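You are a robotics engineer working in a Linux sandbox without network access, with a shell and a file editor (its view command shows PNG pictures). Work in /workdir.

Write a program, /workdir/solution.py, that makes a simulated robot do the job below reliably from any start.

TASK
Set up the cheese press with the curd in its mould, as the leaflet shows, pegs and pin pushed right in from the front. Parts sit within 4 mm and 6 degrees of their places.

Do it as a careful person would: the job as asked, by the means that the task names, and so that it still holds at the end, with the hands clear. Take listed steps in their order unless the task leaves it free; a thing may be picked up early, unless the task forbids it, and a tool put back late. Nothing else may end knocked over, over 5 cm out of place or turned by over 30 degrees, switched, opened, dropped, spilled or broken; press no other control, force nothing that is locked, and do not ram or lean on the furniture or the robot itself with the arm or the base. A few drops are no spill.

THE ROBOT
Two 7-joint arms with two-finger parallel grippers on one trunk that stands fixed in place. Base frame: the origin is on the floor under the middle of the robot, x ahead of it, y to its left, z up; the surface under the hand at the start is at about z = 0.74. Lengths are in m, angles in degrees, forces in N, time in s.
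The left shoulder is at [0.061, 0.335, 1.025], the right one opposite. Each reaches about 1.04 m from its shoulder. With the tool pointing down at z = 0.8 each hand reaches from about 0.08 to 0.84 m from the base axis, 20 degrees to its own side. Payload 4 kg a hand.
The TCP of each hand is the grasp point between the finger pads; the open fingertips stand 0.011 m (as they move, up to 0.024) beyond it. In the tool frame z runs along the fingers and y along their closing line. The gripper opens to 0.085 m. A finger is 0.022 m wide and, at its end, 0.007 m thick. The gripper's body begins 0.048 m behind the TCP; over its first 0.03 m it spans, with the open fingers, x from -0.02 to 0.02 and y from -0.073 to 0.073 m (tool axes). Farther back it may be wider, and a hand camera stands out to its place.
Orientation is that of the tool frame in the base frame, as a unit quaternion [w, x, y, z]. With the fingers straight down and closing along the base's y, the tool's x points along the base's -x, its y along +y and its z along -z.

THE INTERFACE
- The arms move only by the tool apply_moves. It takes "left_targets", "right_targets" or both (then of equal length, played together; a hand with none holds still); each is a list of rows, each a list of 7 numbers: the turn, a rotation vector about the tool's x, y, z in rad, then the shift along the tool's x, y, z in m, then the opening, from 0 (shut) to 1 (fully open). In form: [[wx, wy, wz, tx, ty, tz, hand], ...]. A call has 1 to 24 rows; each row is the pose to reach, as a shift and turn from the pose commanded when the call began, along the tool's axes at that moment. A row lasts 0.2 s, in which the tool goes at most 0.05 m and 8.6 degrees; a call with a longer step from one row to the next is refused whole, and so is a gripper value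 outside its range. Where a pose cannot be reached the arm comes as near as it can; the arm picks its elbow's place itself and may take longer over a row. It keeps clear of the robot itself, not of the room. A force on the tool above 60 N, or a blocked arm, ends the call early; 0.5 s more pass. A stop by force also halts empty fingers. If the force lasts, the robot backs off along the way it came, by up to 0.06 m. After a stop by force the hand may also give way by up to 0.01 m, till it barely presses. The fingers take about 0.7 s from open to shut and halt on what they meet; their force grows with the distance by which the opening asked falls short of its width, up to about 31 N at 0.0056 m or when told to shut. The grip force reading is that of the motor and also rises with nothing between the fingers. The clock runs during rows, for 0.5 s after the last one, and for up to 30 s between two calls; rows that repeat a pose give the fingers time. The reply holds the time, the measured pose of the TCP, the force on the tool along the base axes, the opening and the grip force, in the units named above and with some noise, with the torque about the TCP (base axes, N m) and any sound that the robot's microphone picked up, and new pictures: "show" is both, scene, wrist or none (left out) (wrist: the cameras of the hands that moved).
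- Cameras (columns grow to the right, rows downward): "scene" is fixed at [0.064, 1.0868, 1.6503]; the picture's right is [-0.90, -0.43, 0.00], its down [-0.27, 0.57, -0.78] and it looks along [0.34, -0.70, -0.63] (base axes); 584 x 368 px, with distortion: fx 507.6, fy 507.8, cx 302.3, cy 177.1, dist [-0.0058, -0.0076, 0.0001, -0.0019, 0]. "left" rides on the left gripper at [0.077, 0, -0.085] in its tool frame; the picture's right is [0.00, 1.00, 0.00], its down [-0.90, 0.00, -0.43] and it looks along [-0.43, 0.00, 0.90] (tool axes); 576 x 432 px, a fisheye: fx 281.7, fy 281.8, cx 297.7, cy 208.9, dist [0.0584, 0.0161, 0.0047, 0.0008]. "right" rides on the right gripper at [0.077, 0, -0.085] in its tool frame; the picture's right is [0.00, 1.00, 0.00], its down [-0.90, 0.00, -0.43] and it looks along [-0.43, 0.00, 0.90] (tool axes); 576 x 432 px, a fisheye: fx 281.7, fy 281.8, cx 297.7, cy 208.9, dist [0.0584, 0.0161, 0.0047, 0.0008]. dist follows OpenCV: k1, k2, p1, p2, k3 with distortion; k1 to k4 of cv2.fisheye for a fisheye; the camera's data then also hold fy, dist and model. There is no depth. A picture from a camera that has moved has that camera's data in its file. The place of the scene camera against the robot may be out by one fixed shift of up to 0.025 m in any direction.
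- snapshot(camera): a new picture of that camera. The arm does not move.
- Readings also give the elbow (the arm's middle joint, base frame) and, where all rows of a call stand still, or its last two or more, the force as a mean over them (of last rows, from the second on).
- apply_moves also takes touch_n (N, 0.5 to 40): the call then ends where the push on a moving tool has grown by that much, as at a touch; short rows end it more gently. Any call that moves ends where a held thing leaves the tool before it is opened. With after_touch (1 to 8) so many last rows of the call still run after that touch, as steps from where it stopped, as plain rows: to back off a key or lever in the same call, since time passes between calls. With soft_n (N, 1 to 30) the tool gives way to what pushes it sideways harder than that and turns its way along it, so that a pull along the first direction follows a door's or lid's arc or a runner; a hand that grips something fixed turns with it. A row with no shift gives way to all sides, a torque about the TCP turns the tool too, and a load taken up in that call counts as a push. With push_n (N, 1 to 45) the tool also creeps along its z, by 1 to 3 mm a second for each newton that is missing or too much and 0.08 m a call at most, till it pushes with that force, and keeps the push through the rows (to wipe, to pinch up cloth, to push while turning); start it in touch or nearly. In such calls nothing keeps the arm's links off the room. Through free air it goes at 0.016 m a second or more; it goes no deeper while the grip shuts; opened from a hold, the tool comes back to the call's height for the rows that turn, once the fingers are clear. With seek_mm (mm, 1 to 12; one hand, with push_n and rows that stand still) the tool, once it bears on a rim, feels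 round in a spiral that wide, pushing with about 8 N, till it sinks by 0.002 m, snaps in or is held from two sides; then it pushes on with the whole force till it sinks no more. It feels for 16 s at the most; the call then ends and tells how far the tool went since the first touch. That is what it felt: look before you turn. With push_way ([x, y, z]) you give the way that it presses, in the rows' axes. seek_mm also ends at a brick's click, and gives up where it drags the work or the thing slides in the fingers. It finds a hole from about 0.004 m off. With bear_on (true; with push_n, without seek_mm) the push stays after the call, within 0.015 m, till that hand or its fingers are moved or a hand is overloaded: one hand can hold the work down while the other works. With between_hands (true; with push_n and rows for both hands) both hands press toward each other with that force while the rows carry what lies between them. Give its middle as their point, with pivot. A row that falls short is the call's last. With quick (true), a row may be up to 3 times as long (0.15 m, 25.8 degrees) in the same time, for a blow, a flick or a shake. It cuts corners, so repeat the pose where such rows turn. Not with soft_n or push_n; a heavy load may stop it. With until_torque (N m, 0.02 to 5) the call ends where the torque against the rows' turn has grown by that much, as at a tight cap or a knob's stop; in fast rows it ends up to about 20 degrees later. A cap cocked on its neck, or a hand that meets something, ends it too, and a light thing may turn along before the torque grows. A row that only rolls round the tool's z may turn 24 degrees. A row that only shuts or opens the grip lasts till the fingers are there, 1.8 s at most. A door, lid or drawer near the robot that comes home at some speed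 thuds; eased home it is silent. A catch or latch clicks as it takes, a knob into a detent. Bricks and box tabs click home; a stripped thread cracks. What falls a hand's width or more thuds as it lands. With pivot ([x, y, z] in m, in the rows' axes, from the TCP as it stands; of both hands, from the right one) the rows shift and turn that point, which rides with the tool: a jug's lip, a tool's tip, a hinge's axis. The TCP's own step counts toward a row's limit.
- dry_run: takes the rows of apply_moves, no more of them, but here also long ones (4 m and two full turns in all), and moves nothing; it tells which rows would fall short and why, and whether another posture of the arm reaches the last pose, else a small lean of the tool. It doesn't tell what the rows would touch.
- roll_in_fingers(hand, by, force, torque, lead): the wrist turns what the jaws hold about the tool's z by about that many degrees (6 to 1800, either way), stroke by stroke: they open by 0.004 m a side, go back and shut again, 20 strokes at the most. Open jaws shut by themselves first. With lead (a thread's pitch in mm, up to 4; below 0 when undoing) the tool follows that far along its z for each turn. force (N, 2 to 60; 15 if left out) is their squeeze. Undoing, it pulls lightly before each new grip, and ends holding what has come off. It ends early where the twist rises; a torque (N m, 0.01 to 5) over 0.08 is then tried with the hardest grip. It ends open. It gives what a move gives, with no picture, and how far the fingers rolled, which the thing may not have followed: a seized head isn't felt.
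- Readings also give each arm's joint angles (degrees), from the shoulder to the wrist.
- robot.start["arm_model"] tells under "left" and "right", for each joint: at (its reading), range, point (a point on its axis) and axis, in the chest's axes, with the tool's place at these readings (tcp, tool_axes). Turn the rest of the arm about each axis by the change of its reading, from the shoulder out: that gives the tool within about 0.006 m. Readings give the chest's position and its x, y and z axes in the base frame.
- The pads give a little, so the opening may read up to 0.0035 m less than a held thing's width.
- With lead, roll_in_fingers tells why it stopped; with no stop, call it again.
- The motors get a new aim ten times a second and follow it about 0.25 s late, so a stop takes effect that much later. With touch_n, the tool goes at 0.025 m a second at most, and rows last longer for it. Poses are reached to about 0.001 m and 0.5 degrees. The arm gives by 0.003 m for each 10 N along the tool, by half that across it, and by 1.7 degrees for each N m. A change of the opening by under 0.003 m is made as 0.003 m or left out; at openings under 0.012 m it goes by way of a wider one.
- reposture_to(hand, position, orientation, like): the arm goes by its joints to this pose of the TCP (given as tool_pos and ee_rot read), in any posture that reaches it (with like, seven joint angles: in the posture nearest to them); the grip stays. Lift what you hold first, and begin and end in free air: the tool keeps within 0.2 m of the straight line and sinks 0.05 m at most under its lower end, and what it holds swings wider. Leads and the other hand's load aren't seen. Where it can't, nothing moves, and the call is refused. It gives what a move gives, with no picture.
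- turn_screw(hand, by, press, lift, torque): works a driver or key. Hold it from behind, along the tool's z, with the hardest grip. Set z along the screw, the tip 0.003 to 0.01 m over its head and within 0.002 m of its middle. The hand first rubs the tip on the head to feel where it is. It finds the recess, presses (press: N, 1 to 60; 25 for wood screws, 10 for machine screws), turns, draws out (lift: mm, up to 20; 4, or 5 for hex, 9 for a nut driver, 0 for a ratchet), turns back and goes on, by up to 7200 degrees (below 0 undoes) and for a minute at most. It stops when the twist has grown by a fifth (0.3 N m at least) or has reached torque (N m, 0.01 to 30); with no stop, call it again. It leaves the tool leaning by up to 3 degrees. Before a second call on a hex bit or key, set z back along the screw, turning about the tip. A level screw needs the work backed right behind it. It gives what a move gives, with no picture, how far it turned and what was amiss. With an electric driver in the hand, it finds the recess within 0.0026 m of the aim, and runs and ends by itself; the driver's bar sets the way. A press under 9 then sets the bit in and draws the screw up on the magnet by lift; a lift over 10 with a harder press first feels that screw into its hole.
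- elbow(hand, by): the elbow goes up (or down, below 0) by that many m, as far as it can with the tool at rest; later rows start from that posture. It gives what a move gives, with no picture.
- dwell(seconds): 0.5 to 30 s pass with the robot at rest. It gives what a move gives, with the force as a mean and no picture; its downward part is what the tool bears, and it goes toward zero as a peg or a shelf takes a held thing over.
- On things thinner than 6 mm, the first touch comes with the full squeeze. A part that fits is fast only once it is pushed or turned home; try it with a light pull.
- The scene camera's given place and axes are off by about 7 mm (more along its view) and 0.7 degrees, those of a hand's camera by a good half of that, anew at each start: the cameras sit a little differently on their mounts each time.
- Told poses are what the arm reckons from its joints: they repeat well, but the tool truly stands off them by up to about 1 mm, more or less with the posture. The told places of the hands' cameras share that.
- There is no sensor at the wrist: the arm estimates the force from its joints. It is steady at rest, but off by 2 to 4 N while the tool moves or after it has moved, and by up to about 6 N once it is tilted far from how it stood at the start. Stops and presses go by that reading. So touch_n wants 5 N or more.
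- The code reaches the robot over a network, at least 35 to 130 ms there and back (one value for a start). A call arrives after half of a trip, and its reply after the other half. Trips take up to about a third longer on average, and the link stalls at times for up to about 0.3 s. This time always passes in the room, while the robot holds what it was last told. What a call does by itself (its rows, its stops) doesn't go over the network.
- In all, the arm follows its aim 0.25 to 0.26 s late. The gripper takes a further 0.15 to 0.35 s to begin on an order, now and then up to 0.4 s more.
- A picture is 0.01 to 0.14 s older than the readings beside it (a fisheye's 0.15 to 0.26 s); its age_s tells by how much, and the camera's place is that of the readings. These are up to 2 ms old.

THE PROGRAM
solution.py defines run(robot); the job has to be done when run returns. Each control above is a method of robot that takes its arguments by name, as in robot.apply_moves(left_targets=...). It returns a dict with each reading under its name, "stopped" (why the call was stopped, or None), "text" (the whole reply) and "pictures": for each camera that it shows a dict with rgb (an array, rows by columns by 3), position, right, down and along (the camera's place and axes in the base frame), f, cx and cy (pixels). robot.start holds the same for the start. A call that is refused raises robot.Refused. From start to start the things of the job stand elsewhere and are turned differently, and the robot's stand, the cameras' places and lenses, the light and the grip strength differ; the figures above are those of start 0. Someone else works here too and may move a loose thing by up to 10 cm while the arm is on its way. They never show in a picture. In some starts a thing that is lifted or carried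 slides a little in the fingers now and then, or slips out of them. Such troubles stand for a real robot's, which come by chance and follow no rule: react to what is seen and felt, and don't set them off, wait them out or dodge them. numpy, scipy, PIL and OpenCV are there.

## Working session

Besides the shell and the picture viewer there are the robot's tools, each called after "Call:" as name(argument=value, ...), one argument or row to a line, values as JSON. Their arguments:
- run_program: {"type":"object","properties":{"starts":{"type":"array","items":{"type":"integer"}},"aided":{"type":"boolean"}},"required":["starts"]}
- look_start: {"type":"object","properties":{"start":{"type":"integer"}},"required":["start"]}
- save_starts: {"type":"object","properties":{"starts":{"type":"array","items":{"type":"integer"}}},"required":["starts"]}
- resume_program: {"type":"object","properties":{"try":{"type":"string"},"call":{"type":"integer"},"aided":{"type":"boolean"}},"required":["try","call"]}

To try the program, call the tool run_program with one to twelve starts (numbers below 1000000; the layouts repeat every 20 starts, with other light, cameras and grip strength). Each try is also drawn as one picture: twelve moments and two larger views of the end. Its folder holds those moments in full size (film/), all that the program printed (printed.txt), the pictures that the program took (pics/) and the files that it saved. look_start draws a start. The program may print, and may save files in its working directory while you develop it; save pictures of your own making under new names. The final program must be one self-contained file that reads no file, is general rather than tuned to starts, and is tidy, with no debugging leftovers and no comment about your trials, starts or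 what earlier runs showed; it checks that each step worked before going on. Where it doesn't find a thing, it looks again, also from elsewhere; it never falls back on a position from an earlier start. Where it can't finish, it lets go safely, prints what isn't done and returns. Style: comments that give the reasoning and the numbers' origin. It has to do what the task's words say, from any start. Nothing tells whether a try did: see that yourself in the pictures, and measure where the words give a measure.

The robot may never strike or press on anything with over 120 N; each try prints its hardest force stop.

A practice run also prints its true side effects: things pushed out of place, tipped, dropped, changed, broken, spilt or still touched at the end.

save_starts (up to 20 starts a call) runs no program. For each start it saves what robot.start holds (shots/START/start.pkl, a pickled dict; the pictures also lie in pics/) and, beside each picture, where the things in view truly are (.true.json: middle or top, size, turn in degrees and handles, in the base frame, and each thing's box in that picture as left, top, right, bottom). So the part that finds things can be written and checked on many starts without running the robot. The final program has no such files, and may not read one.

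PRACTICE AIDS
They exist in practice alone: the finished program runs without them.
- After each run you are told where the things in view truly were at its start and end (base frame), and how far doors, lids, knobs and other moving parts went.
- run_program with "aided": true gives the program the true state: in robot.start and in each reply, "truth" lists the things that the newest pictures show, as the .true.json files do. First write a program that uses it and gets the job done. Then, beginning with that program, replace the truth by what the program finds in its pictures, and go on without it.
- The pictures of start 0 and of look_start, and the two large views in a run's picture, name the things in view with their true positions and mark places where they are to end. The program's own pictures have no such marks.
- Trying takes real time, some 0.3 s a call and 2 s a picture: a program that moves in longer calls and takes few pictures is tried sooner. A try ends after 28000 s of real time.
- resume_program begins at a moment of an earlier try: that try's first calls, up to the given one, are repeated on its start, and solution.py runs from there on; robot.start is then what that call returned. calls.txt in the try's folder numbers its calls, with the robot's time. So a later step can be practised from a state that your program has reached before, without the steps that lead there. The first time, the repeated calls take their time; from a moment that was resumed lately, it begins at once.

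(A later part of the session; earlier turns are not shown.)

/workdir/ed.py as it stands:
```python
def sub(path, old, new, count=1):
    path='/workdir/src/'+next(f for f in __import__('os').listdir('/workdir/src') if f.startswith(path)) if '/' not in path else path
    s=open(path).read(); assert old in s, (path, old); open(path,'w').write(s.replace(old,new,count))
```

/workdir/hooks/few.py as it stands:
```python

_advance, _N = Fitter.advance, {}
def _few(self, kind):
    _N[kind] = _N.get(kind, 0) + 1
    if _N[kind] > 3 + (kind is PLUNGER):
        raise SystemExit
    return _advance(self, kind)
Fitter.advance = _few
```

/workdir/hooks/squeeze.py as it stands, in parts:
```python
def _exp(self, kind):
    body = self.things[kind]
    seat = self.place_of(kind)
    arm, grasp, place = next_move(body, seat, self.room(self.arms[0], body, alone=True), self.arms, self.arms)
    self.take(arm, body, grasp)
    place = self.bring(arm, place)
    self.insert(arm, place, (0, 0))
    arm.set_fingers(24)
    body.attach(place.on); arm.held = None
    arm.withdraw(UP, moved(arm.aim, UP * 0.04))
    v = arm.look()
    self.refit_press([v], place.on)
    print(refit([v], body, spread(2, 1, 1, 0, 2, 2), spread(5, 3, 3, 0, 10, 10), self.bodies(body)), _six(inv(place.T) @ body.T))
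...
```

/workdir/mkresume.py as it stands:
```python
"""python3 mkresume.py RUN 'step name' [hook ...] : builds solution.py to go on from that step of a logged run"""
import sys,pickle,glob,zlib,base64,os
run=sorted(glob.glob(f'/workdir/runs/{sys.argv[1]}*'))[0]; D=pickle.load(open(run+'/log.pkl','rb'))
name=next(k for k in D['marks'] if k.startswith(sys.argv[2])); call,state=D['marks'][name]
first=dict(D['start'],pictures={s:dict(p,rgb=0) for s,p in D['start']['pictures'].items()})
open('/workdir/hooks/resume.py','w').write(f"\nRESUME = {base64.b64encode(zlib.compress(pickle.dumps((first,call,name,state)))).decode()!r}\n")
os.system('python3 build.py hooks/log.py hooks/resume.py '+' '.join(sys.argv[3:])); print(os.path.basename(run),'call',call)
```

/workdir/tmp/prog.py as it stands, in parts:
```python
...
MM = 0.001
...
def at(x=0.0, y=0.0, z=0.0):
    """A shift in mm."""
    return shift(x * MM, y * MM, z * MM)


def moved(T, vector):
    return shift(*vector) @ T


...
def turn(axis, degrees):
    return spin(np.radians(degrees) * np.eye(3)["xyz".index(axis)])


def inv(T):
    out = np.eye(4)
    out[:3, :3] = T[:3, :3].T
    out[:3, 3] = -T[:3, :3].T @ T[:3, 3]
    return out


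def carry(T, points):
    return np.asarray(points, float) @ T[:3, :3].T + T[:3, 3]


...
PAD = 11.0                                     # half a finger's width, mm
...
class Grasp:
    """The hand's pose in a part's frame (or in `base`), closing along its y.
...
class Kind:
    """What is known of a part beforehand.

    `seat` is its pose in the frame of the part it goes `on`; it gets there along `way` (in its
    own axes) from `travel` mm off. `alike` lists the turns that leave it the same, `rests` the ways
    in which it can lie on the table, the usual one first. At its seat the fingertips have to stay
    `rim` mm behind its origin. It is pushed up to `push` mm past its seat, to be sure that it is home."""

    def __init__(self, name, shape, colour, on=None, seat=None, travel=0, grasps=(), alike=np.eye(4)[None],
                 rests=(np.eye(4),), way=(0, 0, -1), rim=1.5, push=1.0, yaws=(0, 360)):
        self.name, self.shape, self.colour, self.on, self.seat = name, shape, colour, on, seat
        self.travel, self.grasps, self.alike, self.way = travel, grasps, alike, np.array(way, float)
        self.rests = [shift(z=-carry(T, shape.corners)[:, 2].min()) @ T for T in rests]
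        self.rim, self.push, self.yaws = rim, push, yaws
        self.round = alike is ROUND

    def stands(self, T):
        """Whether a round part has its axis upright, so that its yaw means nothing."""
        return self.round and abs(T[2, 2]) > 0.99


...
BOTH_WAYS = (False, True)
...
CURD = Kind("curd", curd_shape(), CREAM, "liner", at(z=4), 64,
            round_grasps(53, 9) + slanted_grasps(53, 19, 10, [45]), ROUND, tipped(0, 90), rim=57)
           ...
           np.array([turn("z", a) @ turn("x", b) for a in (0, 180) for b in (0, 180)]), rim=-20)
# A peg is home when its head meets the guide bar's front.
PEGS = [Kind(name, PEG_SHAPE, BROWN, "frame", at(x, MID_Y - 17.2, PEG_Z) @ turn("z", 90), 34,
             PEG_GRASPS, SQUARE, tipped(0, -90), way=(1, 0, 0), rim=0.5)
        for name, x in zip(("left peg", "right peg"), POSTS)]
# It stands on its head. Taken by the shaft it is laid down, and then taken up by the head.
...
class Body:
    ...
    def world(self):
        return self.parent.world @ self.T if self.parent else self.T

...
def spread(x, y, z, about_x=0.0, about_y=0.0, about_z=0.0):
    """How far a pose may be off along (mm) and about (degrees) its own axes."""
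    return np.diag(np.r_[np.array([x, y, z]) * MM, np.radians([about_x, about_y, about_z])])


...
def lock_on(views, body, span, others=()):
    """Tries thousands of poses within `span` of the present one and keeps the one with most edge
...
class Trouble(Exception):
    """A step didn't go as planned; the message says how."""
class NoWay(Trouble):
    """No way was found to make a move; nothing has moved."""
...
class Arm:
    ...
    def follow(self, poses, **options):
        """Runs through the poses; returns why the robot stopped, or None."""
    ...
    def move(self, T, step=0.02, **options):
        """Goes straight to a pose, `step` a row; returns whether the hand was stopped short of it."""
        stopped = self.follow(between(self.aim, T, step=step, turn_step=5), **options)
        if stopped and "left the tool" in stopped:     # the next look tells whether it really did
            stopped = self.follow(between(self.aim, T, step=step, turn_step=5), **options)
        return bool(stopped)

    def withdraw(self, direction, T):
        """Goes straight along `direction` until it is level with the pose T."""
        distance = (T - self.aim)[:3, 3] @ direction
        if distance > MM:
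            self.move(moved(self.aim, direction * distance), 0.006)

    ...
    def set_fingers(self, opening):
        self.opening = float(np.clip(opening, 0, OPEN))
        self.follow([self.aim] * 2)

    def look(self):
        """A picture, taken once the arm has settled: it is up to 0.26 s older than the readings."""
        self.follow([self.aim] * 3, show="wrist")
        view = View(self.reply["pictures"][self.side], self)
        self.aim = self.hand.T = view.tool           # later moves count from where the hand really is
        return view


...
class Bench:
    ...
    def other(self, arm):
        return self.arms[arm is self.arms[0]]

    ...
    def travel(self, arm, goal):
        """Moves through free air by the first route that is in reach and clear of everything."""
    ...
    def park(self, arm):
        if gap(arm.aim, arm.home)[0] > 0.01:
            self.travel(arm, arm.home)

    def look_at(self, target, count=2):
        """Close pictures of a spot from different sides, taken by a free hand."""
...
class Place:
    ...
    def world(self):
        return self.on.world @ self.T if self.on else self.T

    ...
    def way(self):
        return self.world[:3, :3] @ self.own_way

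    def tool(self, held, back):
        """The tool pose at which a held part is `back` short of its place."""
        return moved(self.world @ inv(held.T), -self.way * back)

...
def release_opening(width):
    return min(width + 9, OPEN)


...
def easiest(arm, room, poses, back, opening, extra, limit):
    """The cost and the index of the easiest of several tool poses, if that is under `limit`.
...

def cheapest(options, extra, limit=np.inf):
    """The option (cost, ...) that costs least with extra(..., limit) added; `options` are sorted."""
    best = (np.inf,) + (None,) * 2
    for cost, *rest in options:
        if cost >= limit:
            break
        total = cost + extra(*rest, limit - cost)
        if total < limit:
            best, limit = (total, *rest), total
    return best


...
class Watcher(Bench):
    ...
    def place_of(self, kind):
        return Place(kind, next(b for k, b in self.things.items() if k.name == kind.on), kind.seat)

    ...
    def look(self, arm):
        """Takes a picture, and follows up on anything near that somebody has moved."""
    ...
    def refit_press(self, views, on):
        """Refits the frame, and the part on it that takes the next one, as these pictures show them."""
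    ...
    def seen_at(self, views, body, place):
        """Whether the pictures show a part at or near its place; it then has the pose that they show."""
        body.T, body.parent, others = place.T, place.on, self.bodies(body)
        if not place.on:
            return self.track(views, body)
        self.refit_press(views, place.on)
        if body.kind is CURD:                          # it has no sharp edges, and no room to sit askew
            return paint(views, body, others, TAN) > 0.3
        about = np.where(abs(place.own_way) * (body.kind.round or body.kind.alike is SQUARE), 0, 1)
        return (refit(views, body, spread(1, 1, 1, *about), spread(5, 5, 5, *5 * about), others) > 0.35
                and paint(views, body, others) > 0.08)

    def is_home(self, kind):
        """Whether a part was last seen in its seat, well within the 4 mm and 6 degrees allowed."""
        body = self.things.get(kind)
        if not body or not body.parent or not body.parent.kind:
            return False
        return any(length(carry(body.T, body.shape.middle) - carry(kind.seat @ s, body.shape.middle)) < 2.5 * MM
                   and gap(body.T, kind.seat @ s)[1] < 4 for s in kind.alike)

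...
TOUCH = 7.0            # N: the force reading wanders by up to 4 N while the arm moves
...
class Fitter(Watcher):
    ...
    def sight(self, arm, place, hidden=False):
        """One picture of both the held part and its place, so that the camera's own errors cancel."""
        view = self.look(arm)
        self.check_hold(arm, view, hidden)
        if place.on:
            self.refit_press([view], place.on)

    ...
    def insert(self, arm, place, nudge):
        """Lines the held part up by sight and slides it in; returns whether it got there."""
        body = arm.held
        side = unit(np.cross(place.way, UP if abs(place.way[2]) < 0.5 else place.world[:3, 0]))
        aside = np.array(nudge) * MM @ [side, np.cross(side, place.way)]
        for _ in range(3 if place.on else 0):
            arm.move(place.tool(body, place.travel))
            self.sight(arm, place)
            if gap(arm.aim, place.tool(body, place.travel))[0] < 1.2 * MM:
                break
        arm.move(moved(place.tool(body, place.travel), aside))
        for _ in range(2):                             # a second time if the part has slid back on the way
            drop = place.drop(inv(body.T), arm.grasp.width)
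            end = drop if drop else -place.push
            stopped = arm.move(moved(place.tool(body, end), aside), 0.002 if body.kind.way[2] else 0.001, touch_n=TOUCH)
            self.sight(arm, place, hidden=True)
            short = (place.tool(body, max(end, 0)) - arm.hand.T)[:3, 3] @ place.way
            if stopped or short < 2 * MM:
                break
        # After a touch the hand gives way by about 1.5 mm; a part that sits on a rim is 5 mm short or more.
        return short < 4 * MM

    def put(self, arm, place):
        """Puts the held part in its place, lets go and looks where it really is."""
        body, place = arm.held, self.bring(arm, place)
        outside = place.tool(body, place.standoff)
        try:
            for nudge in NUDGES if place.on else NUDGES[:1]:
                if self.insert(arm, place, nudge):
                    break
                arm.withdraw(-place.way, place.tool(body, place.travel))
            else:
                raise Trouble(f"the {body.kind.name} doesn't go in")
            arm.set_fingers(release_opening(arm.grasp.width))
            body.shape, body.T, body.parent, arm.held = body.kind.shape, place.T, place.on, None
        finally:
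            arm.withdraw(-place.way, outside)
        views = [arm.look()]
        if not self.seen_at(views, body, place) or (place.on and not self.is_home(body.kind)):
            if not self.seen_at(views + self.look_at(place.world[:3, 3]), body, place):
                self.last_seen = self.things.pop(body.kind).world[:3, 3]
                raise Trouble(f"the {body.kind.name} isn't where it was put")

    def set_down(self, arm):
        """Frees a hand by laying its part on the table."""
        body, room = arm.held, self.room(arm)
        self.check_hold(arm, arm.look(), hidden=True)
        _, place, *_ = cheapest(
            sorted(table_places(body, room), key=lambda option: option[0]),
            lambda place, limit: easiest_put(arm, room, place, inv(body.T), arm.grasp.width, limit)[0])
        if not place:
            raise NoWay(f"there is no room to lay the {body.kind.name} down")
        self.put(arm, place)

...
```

Call:
resume_program(
  try="034_start1",
  call=198,
)

```text
start 1: the program ran to its end; ended at 450 s after 51 calls; force stops 0; side effects: none; picture: runs/035_start1/film.png
truly, at the start (base frame, m): cheese press frame middle [0.536, 0.017, 0.858], turned -89.0 degrees; whey cup middle [0.631, 0.275, 0.755], turned -14.0 degrees; drip pan middle [0.502, 0.503, 0.748], turned -127.0 degrees; cheese mould middle [0.669, 0.383, 0.765], turned -143.0 degrees; mould liner middle [0.398, 0.309, 0.769], turned -48.0 degrees; curd round middle [0.72, 0.147, 0.757], turned 126.0 degrees; mould follower middle [0.604, -0.247, 0.757], turned -95.0 degrees; guide bar middle [0.445, -0.276, 0.748], turned 92.0 degrees; locking peg middle [0.519, -0.213, 0.747], turned -103.0 degrees; locking peg middle [0.523, -0.31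, 0.747], turned -102.0 degrees; plunger middle [0.665, -0.349, 0.781], turned -56.0 degrees; press lever middle [0.335, -0.252, 0.772], turned -93.0 degrees; pivot pin middle [0.543, -0.347, 0.747], turned -89.0 degrees; large press weight middle [0.554, -0.409, 0.748], turned 25.0 degrees; small press weight middle [0.699, -0.216, 0.747], turned -124.0 degrees; curd saucer middle [0.52, 0.255, 0.744], turned -90.0 degrees
truly, at the end (base frame, m): cheese press frame middle [0.536, 0.017, 0.858], turned -89.0 degrees; whey cup middle [0.475, 0.07, 0.775], turned -88.0 degrees; drip pan middle [0.553, 0.073, 0.802], turned -89.0 degrees; cheese mould middle [0.568, 0.073, 0.823], turned -97.0 degrees; mould liner middle [0.569, 0.074, 0.831], turned -47.0 degrees; mould follower middle [0.569, 0.074, 0.857], turned -124.0 degrees; guide bar middle [0.567, 0.072, 0.908], turned 91.0 degrees; locking peg middle [0.519, -0.213, 0.747], turned -103.0 degrees; locking peg middle [0.546, 0.147, 0.919], turned -89.0 degrees; plunger middle [0.665, -0.349, 0.781], turned -56.0 degrees; press lever middle [0.335, -0.252, 0.772], turned -93.0 degrees; pivot pin middle [0.543, -0.347, 0.747], turned -89.0 degrees; large press weight middle [0.554, -0.409, 0.748], turned 25.0 degrees; small press weight middle [0.699, -0.216, 0.747], turned -124.0 degrees; curd saucer middle [0.52, 0.255, 0.744], turned -90.0 degrees

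[left peg c198 L0] l2 in-NOT:21.6 0.7410958092968897 (-21.9 0.1 -0.3 0 1.1 -0.1)
squeeze left 35 180 0.35 0.009458156260330992 75.80375160573882
ask 71.8 w 74.7 g 5.5 F [-3.4, 0.1, 0.3] []
ask 70.7 w 74.1 g 5.3 F [-4.6, 0.2, 1.3] []
ask 70.1 w 73.6 g 6.6 F [-4.9, 0.3, 1.0] []
ask 69.6 w 73.1 g 7.1 F [-3.3, 0.2, 0.4] []
ask 69.1 w 73.1 g 7.4 F [-3.3, 0.2, 0.5] []
ask 69.1 w 73.1 g 7.4 F [-3.3, 0.2, 0.3] []
ask 69.1 w 73.1 g 7.6 F [-3.3, 0.2, 0.4] []
ask 69.1 w 73.1 g 7.3 F [-3.3, 0.2, 0.4] []
ask 69.1 w 73.1 g 7.4 F [-3.3, 0.2, 0.3] []
ask 69.1 w 73.1 g 7.0 F [-3.2, 0.1, 0.3] []
ask 64.1 w 68.8 g 9.9 F [1.3, -1.2, 1.7] []
ask 59.8 w 64.4 g 9.8 F [0.3, -1.8, 1.7] []

[end call 249 264s]
```

```bash
cd /workdir && export OMP_NUM_THREADS=1 OPENBLAS_NUM_THREADS=1 PYTHONPATH=$PYTHONPATH:/workdir
cat > tmp/e5.py <<'EOF'
from ed import sub
sub('b','''It is pushed up to `push` mm past its seat, to be sure that it is home."""''',
'''It is pushed up to `push` mm past its seat, to be sure that it is home.
    A part that fits tightly has a `backing`: a face of the press, so many mm on, to squeeze it against."""''')
sub('b','rim=1.5, push=1.0, yaws=(0, 360)):','rim=1.5, push=1.0, backing=0, yaws=(0, 360)):')
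sub('b','self.rim, self.push, self.yaws = rim, push, yaws','self.rim, self.push, self.backing, self.yaws = rim, push, backing, yaws')
sub('b','''# A peg is home when its head meets the guide bar's front.
''','''# A peg is home when its head meets the guide bar's front. It begins to bind 22 mm before that.
''')
sub('b','way=(1, 0, 0), rim=0.5)\n        for name','way=(1, 0, 0), rim=-15, push=-19, backing=34.2)\n        for name')
sub('b','           way=(1, 0, 0), rim=0.5)','           way=(1, 0, 0), rim=-15, push=-24, backing=27.5)')
sub('g','''def cheapest(''','''def clamp(kind, width, lean, flip, aside):
    """The tool pose, in the frame of a peg's seat, with one pad on the backing and the other `width`
    in front of it. `aside` moves the pads down and sideways, off the peg's axis."""
    base = at(kind.backing - width / 2) @ turn("z", 90)
    x, _, z = carry(turn("y", -lean), (-np.sign(lean) * aside, 0, 0))
    return Grasp(width, x, z, lean, flip, 9, base).T


def cheapest(''')
sub('h','''        if body.kind is CURD:                          # it has no''','''        if body.kind.backing:                          # it may stand out by any amount
            body.T = place.T @ at(-14)
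            lock_on(views, body, spread(16, 0.5, 0.5), others)
        if body.kind is CURD:                          # it has no''')
sub('h','''        for _ in range(2):                             # a second time if the part has slid back on the way
            drop = place.drop(inv(body.T), arm.grasp.width)
            end = drop if drop else -place.push
            stopped = arm.move(moved(place.tool(body, end), aside), 0.002 if body.kind.way[2] else 0.001, touch_n=TOUCH)
            self.sight(arm, place, hidden=True)
            short = (place.tool(body, max(end, 0)) - arm.hand.T)[:3, 3] @ place.way
            if stopped or short < 2 * MM:
                break
''','''        tight = place.on and body.kind.backing
        for _ in range(2):                             # a second time if the part has slid back on the way
            end = place.drop(inv(body.T), arm.grasp.width) or -place.push
            stopped = arm.move(moved(place.tool(body, end), aside), 0.001 if tight else 0.002, touch_n=TOUCH)
            self.sight(arm, place, hidden=True)
            short = (place.tool(body, max(end, 0)) - arm.hand.T)[:3, 3] @ place.way
            if stopped or tight or short < 2 * MM:
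                break
        if tight and short >= 4 * MM:
            # It has either missed the hole or bound early. A light pull tells: then the press comes along.
            arm.move(moved(arm.aim, -place.way * 5 * MM), 0.002)
            self.sight(arm, place, hidden=True)
            short = (place.tool(body, end) - arm.hand.T)[:3, 3] @ place.way
            return short < 8 * MM
''')
sub('h','''        if not self.seen_at(views, body, place) or (place.on and not self.is_home(body.kind)):''',
'''        if not self.seen_at(views, body, place) or (place.on and not body.kind.backing and not self.is_home(body.kind)):''')
sub('h','''    def set_down(self, arm):''','''    def squeeze_home(self, body):
        """Pegs and pin take 10 N or so, and the press tips over at 8 N. So they are not pushed: the
        fingers span the head and the back of the press, and squeeze."""
        kind, seat = body.kind, self.place_of(body.kind)
        home = kind.backing - kind.shape.lo[0] / MM    # the opening at which it is right in
        width = home - (inv(seat.T) @ body.T)[0, 3] / MM
        # First squarely, until its tip meets the back pad; then 3.5 mm clear of the tip.
        stages = [(0, kind.shape.hi[0] / MM - kind.backing + home), (PAD + 3.5, home)]
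        room = self.room(self.arms[0], alone=True)

        def cost(arm, lean, flip, limit):
            poses = [(seat.world @ clamp(kind, w, lean, flip, aside), w) for aside, w in ((0, width), stages[1])]
            return sum(easiest(arm, room, T[None], -0.05 * T[:3, 2], release_opening(w), 0, limit)[0] for T, w in poses)

        _, arm, lean, flip = cheapest([(abs(lean) / 25, arm, lean, flip) for lean in (20, -20, 35, -35, 50, -50)
                                       for arm in self.arms for flip in BOTH_WAYS], cost)
        if not arm:
            raise NoWay(f"no hand can span the {kind.name}")
        self.park(self.other(arm))
        arm.set_fingers(width + 12)
        T = seat.world @ clamp(kind, width, lean, flip, 0)
        self.travel(arm, moved(T, -0.05 * T[:3, 2]))
        self.refit_press([self.look(arm)], seat.on)
        try:
            for aside, least in stages:
                if arm.move(seat.world @ clamp(kind, width, lean, flip, aside), 0.004, touch_n=TOUCH):
                    raise Trouble(f"the fingers didn't get round the {kind.name}")
                # The fingers close on their middle, so the hand follows by half of each step.
                gain = np.inf
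                while gain > 0.7 and width > least - 2:
                    arm.opening = width - 10
                    arm.follow([seat.world @ clamp(kind, max(width - 4, least), lean, flip, aside)] * 5)
                    gain, width = width - arm.width, arm.width
                arm.set_fingers(width + 12)
                self.refit_press([arm.look()], seat.on)
        finally:
            arm.withdraw(-T[:3, 2], moved(T, -0.05 * T[:3, 2]))
        self.confirm(arm, body, seat)

    def set_down(self, arm):''')
sub('h','''        views = [arm.look()]
        if not self.seen_at(views, body, place) or (place.on and not body.kind.backing and not self.is_home(body.kind)):
            if not self.seen_at(views + self.look_at(place.world[:3, 3]), body, place):
                self.last_seen = self.things.pop(body.kind).world[:3, 3]
                raise Trouble(f"the {body.kind.name} isn't where it was put")
''','''        self.confirm(arm, body, place, sure=not body.kind.backing)

    def confirm(self, arm, body, place, sure=True):
        """Looks where a part has come to rest, and from two more sides if that isn't as expected."""
        views = [arm.look()]
        if not self.seen_at(views, body, place) or (sure and place.on and not self.is_home(body.kind)):
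            if not self.seen_at(views + self.look_at(place.world[:3, 3]), body, place):
                self.last_seen = self.things.pop(body.kind).world[:3, 3]
                raise Trouble(f"the {body.kind.name} isn't where it was put")
''')
sub('h','''        body = self.things[kind]
        arm, grasp, place = next_move''','''        body = self.things[kind]
        if body.parent and kind.backing:
            return self.squeeze_home(body)
        arm, grasp, place = next_move''')
sub('g','''    best = (np.inf,) + (None,) * 2
''','''    best = (np.inf,) + (None,) * (len(options[0]) - 1 if options else 1)
''')
sub('h','_, place, *_ = cheapest(','_, place = cheapest(')
EOF
python3 tmp/e5.py && sed -i 's/3 + (kind is PLUNGER)/3/' hooks/few.py && python3 mkresume.py 034 left hooks/few.py
```

```text
solution.py 1866 lines
034_start1 call 198
```

Call:
resume_program(
  try="034_start1",
  call=198,
)

```text
start 1: the program ran to its end; ended at 405 s after 26 calls; force stops 0; side effects: none; picture: runs/036_start1/film.png
truly, at the start (base frame, m): cheese press frame middle [0.536, 0.017, 0.858], turned -89.0 degrees; whey cup middle [0.631, 0.275, 0.755], turned -14.0 degrees; drip pan middle [0.502, 0.503, 0.748], turned -127.0 degrees; cheese mould middle [0.669, 0.383, 0.765], turned -143.0 degrees; mould liner middle [0.398, 0.309, 0.769], turned -48.0 degrees; curd round middle [0.72, 0.147, 0.757], turned 126.0 degrees; mould follower middle [0.604, -0.247, 0.757], turned -95.0 degrees; guide bar middle [0.445, -0.276, 0.748], turned 92.0 degrees; locking peg middle [0.519, -0.213, 0.747], turned -103.0 degrees; locking peg middle [0.523, -0.31, 0.747], turned -102.0 degrees; plunger middle [0.665, -0.349, 0.781], turned -56.0 degrees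; press lever middle [0.335, -0.252, 0.772], turned -93.0 degrees; pivot pin middle [0.543, -0.347, 0.747], turned -89.0 degrees; large press weight middle [0.554, -0.409, 0.748], turned 25.0 degrees; small press weight middle [0.699, -0.216, 0.747], turned -124.0 degrees; curd saucer middle [0.52, 0.255, 0.744], turned -90.0 degrees
truly, at the end (base frame, m): cheese press frame middle [0.536, 0.017, 0.858], turned -89.0 degrees; whey cup middle [0.475, 0.07, 0.775], turned -88.0 degrees; drip pan middle [0.553, 0.073, 0.802], turned -89.0 degrees; cheese mould middle [0.568, 0.073, 0.823], turned -97.0 degrees; mould liner middle [0.569, 0.074, 0.831], turned -47.0 degrees; mould follower middle [0.569, 0.074, 0.857], turned -124.0 degrees; guide bar middle [0.567, 0.072, 0.908], turned 91.0 degrees; locking peg middle [0.519, -0.213, 0.747], turned -103.0 degrees; locking peg middle [0.535, 0.146, 0.92], turned -89.0 degrees; plunger middle [0.665, -0.349, 0.781], turned -56.0 degrees; press lever middle [0.335, -0.252, 0.772], turned -93.0 degrees; pivot pin middle [0.543, -0.347, 0.747], turned -89.0 degrees; large press weight middle [0.554, -0.409, 0.748], turned 25.0 degrees; small press weight middle [0.699, -0.216, 0.747], turned -124.0 degrees; curd saucer middle [0.52, 0.255, 0.744], turned -90.0 degrees

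[left peg c198 L0] l2 in:21.9 seen(-23.2 -0.1 -0.3 0 0 -0.3)0.62/0.76 Trying again: no hand can span the left peg.
Trying again: no hand can span the left peg.

[end call 224 52s]
```

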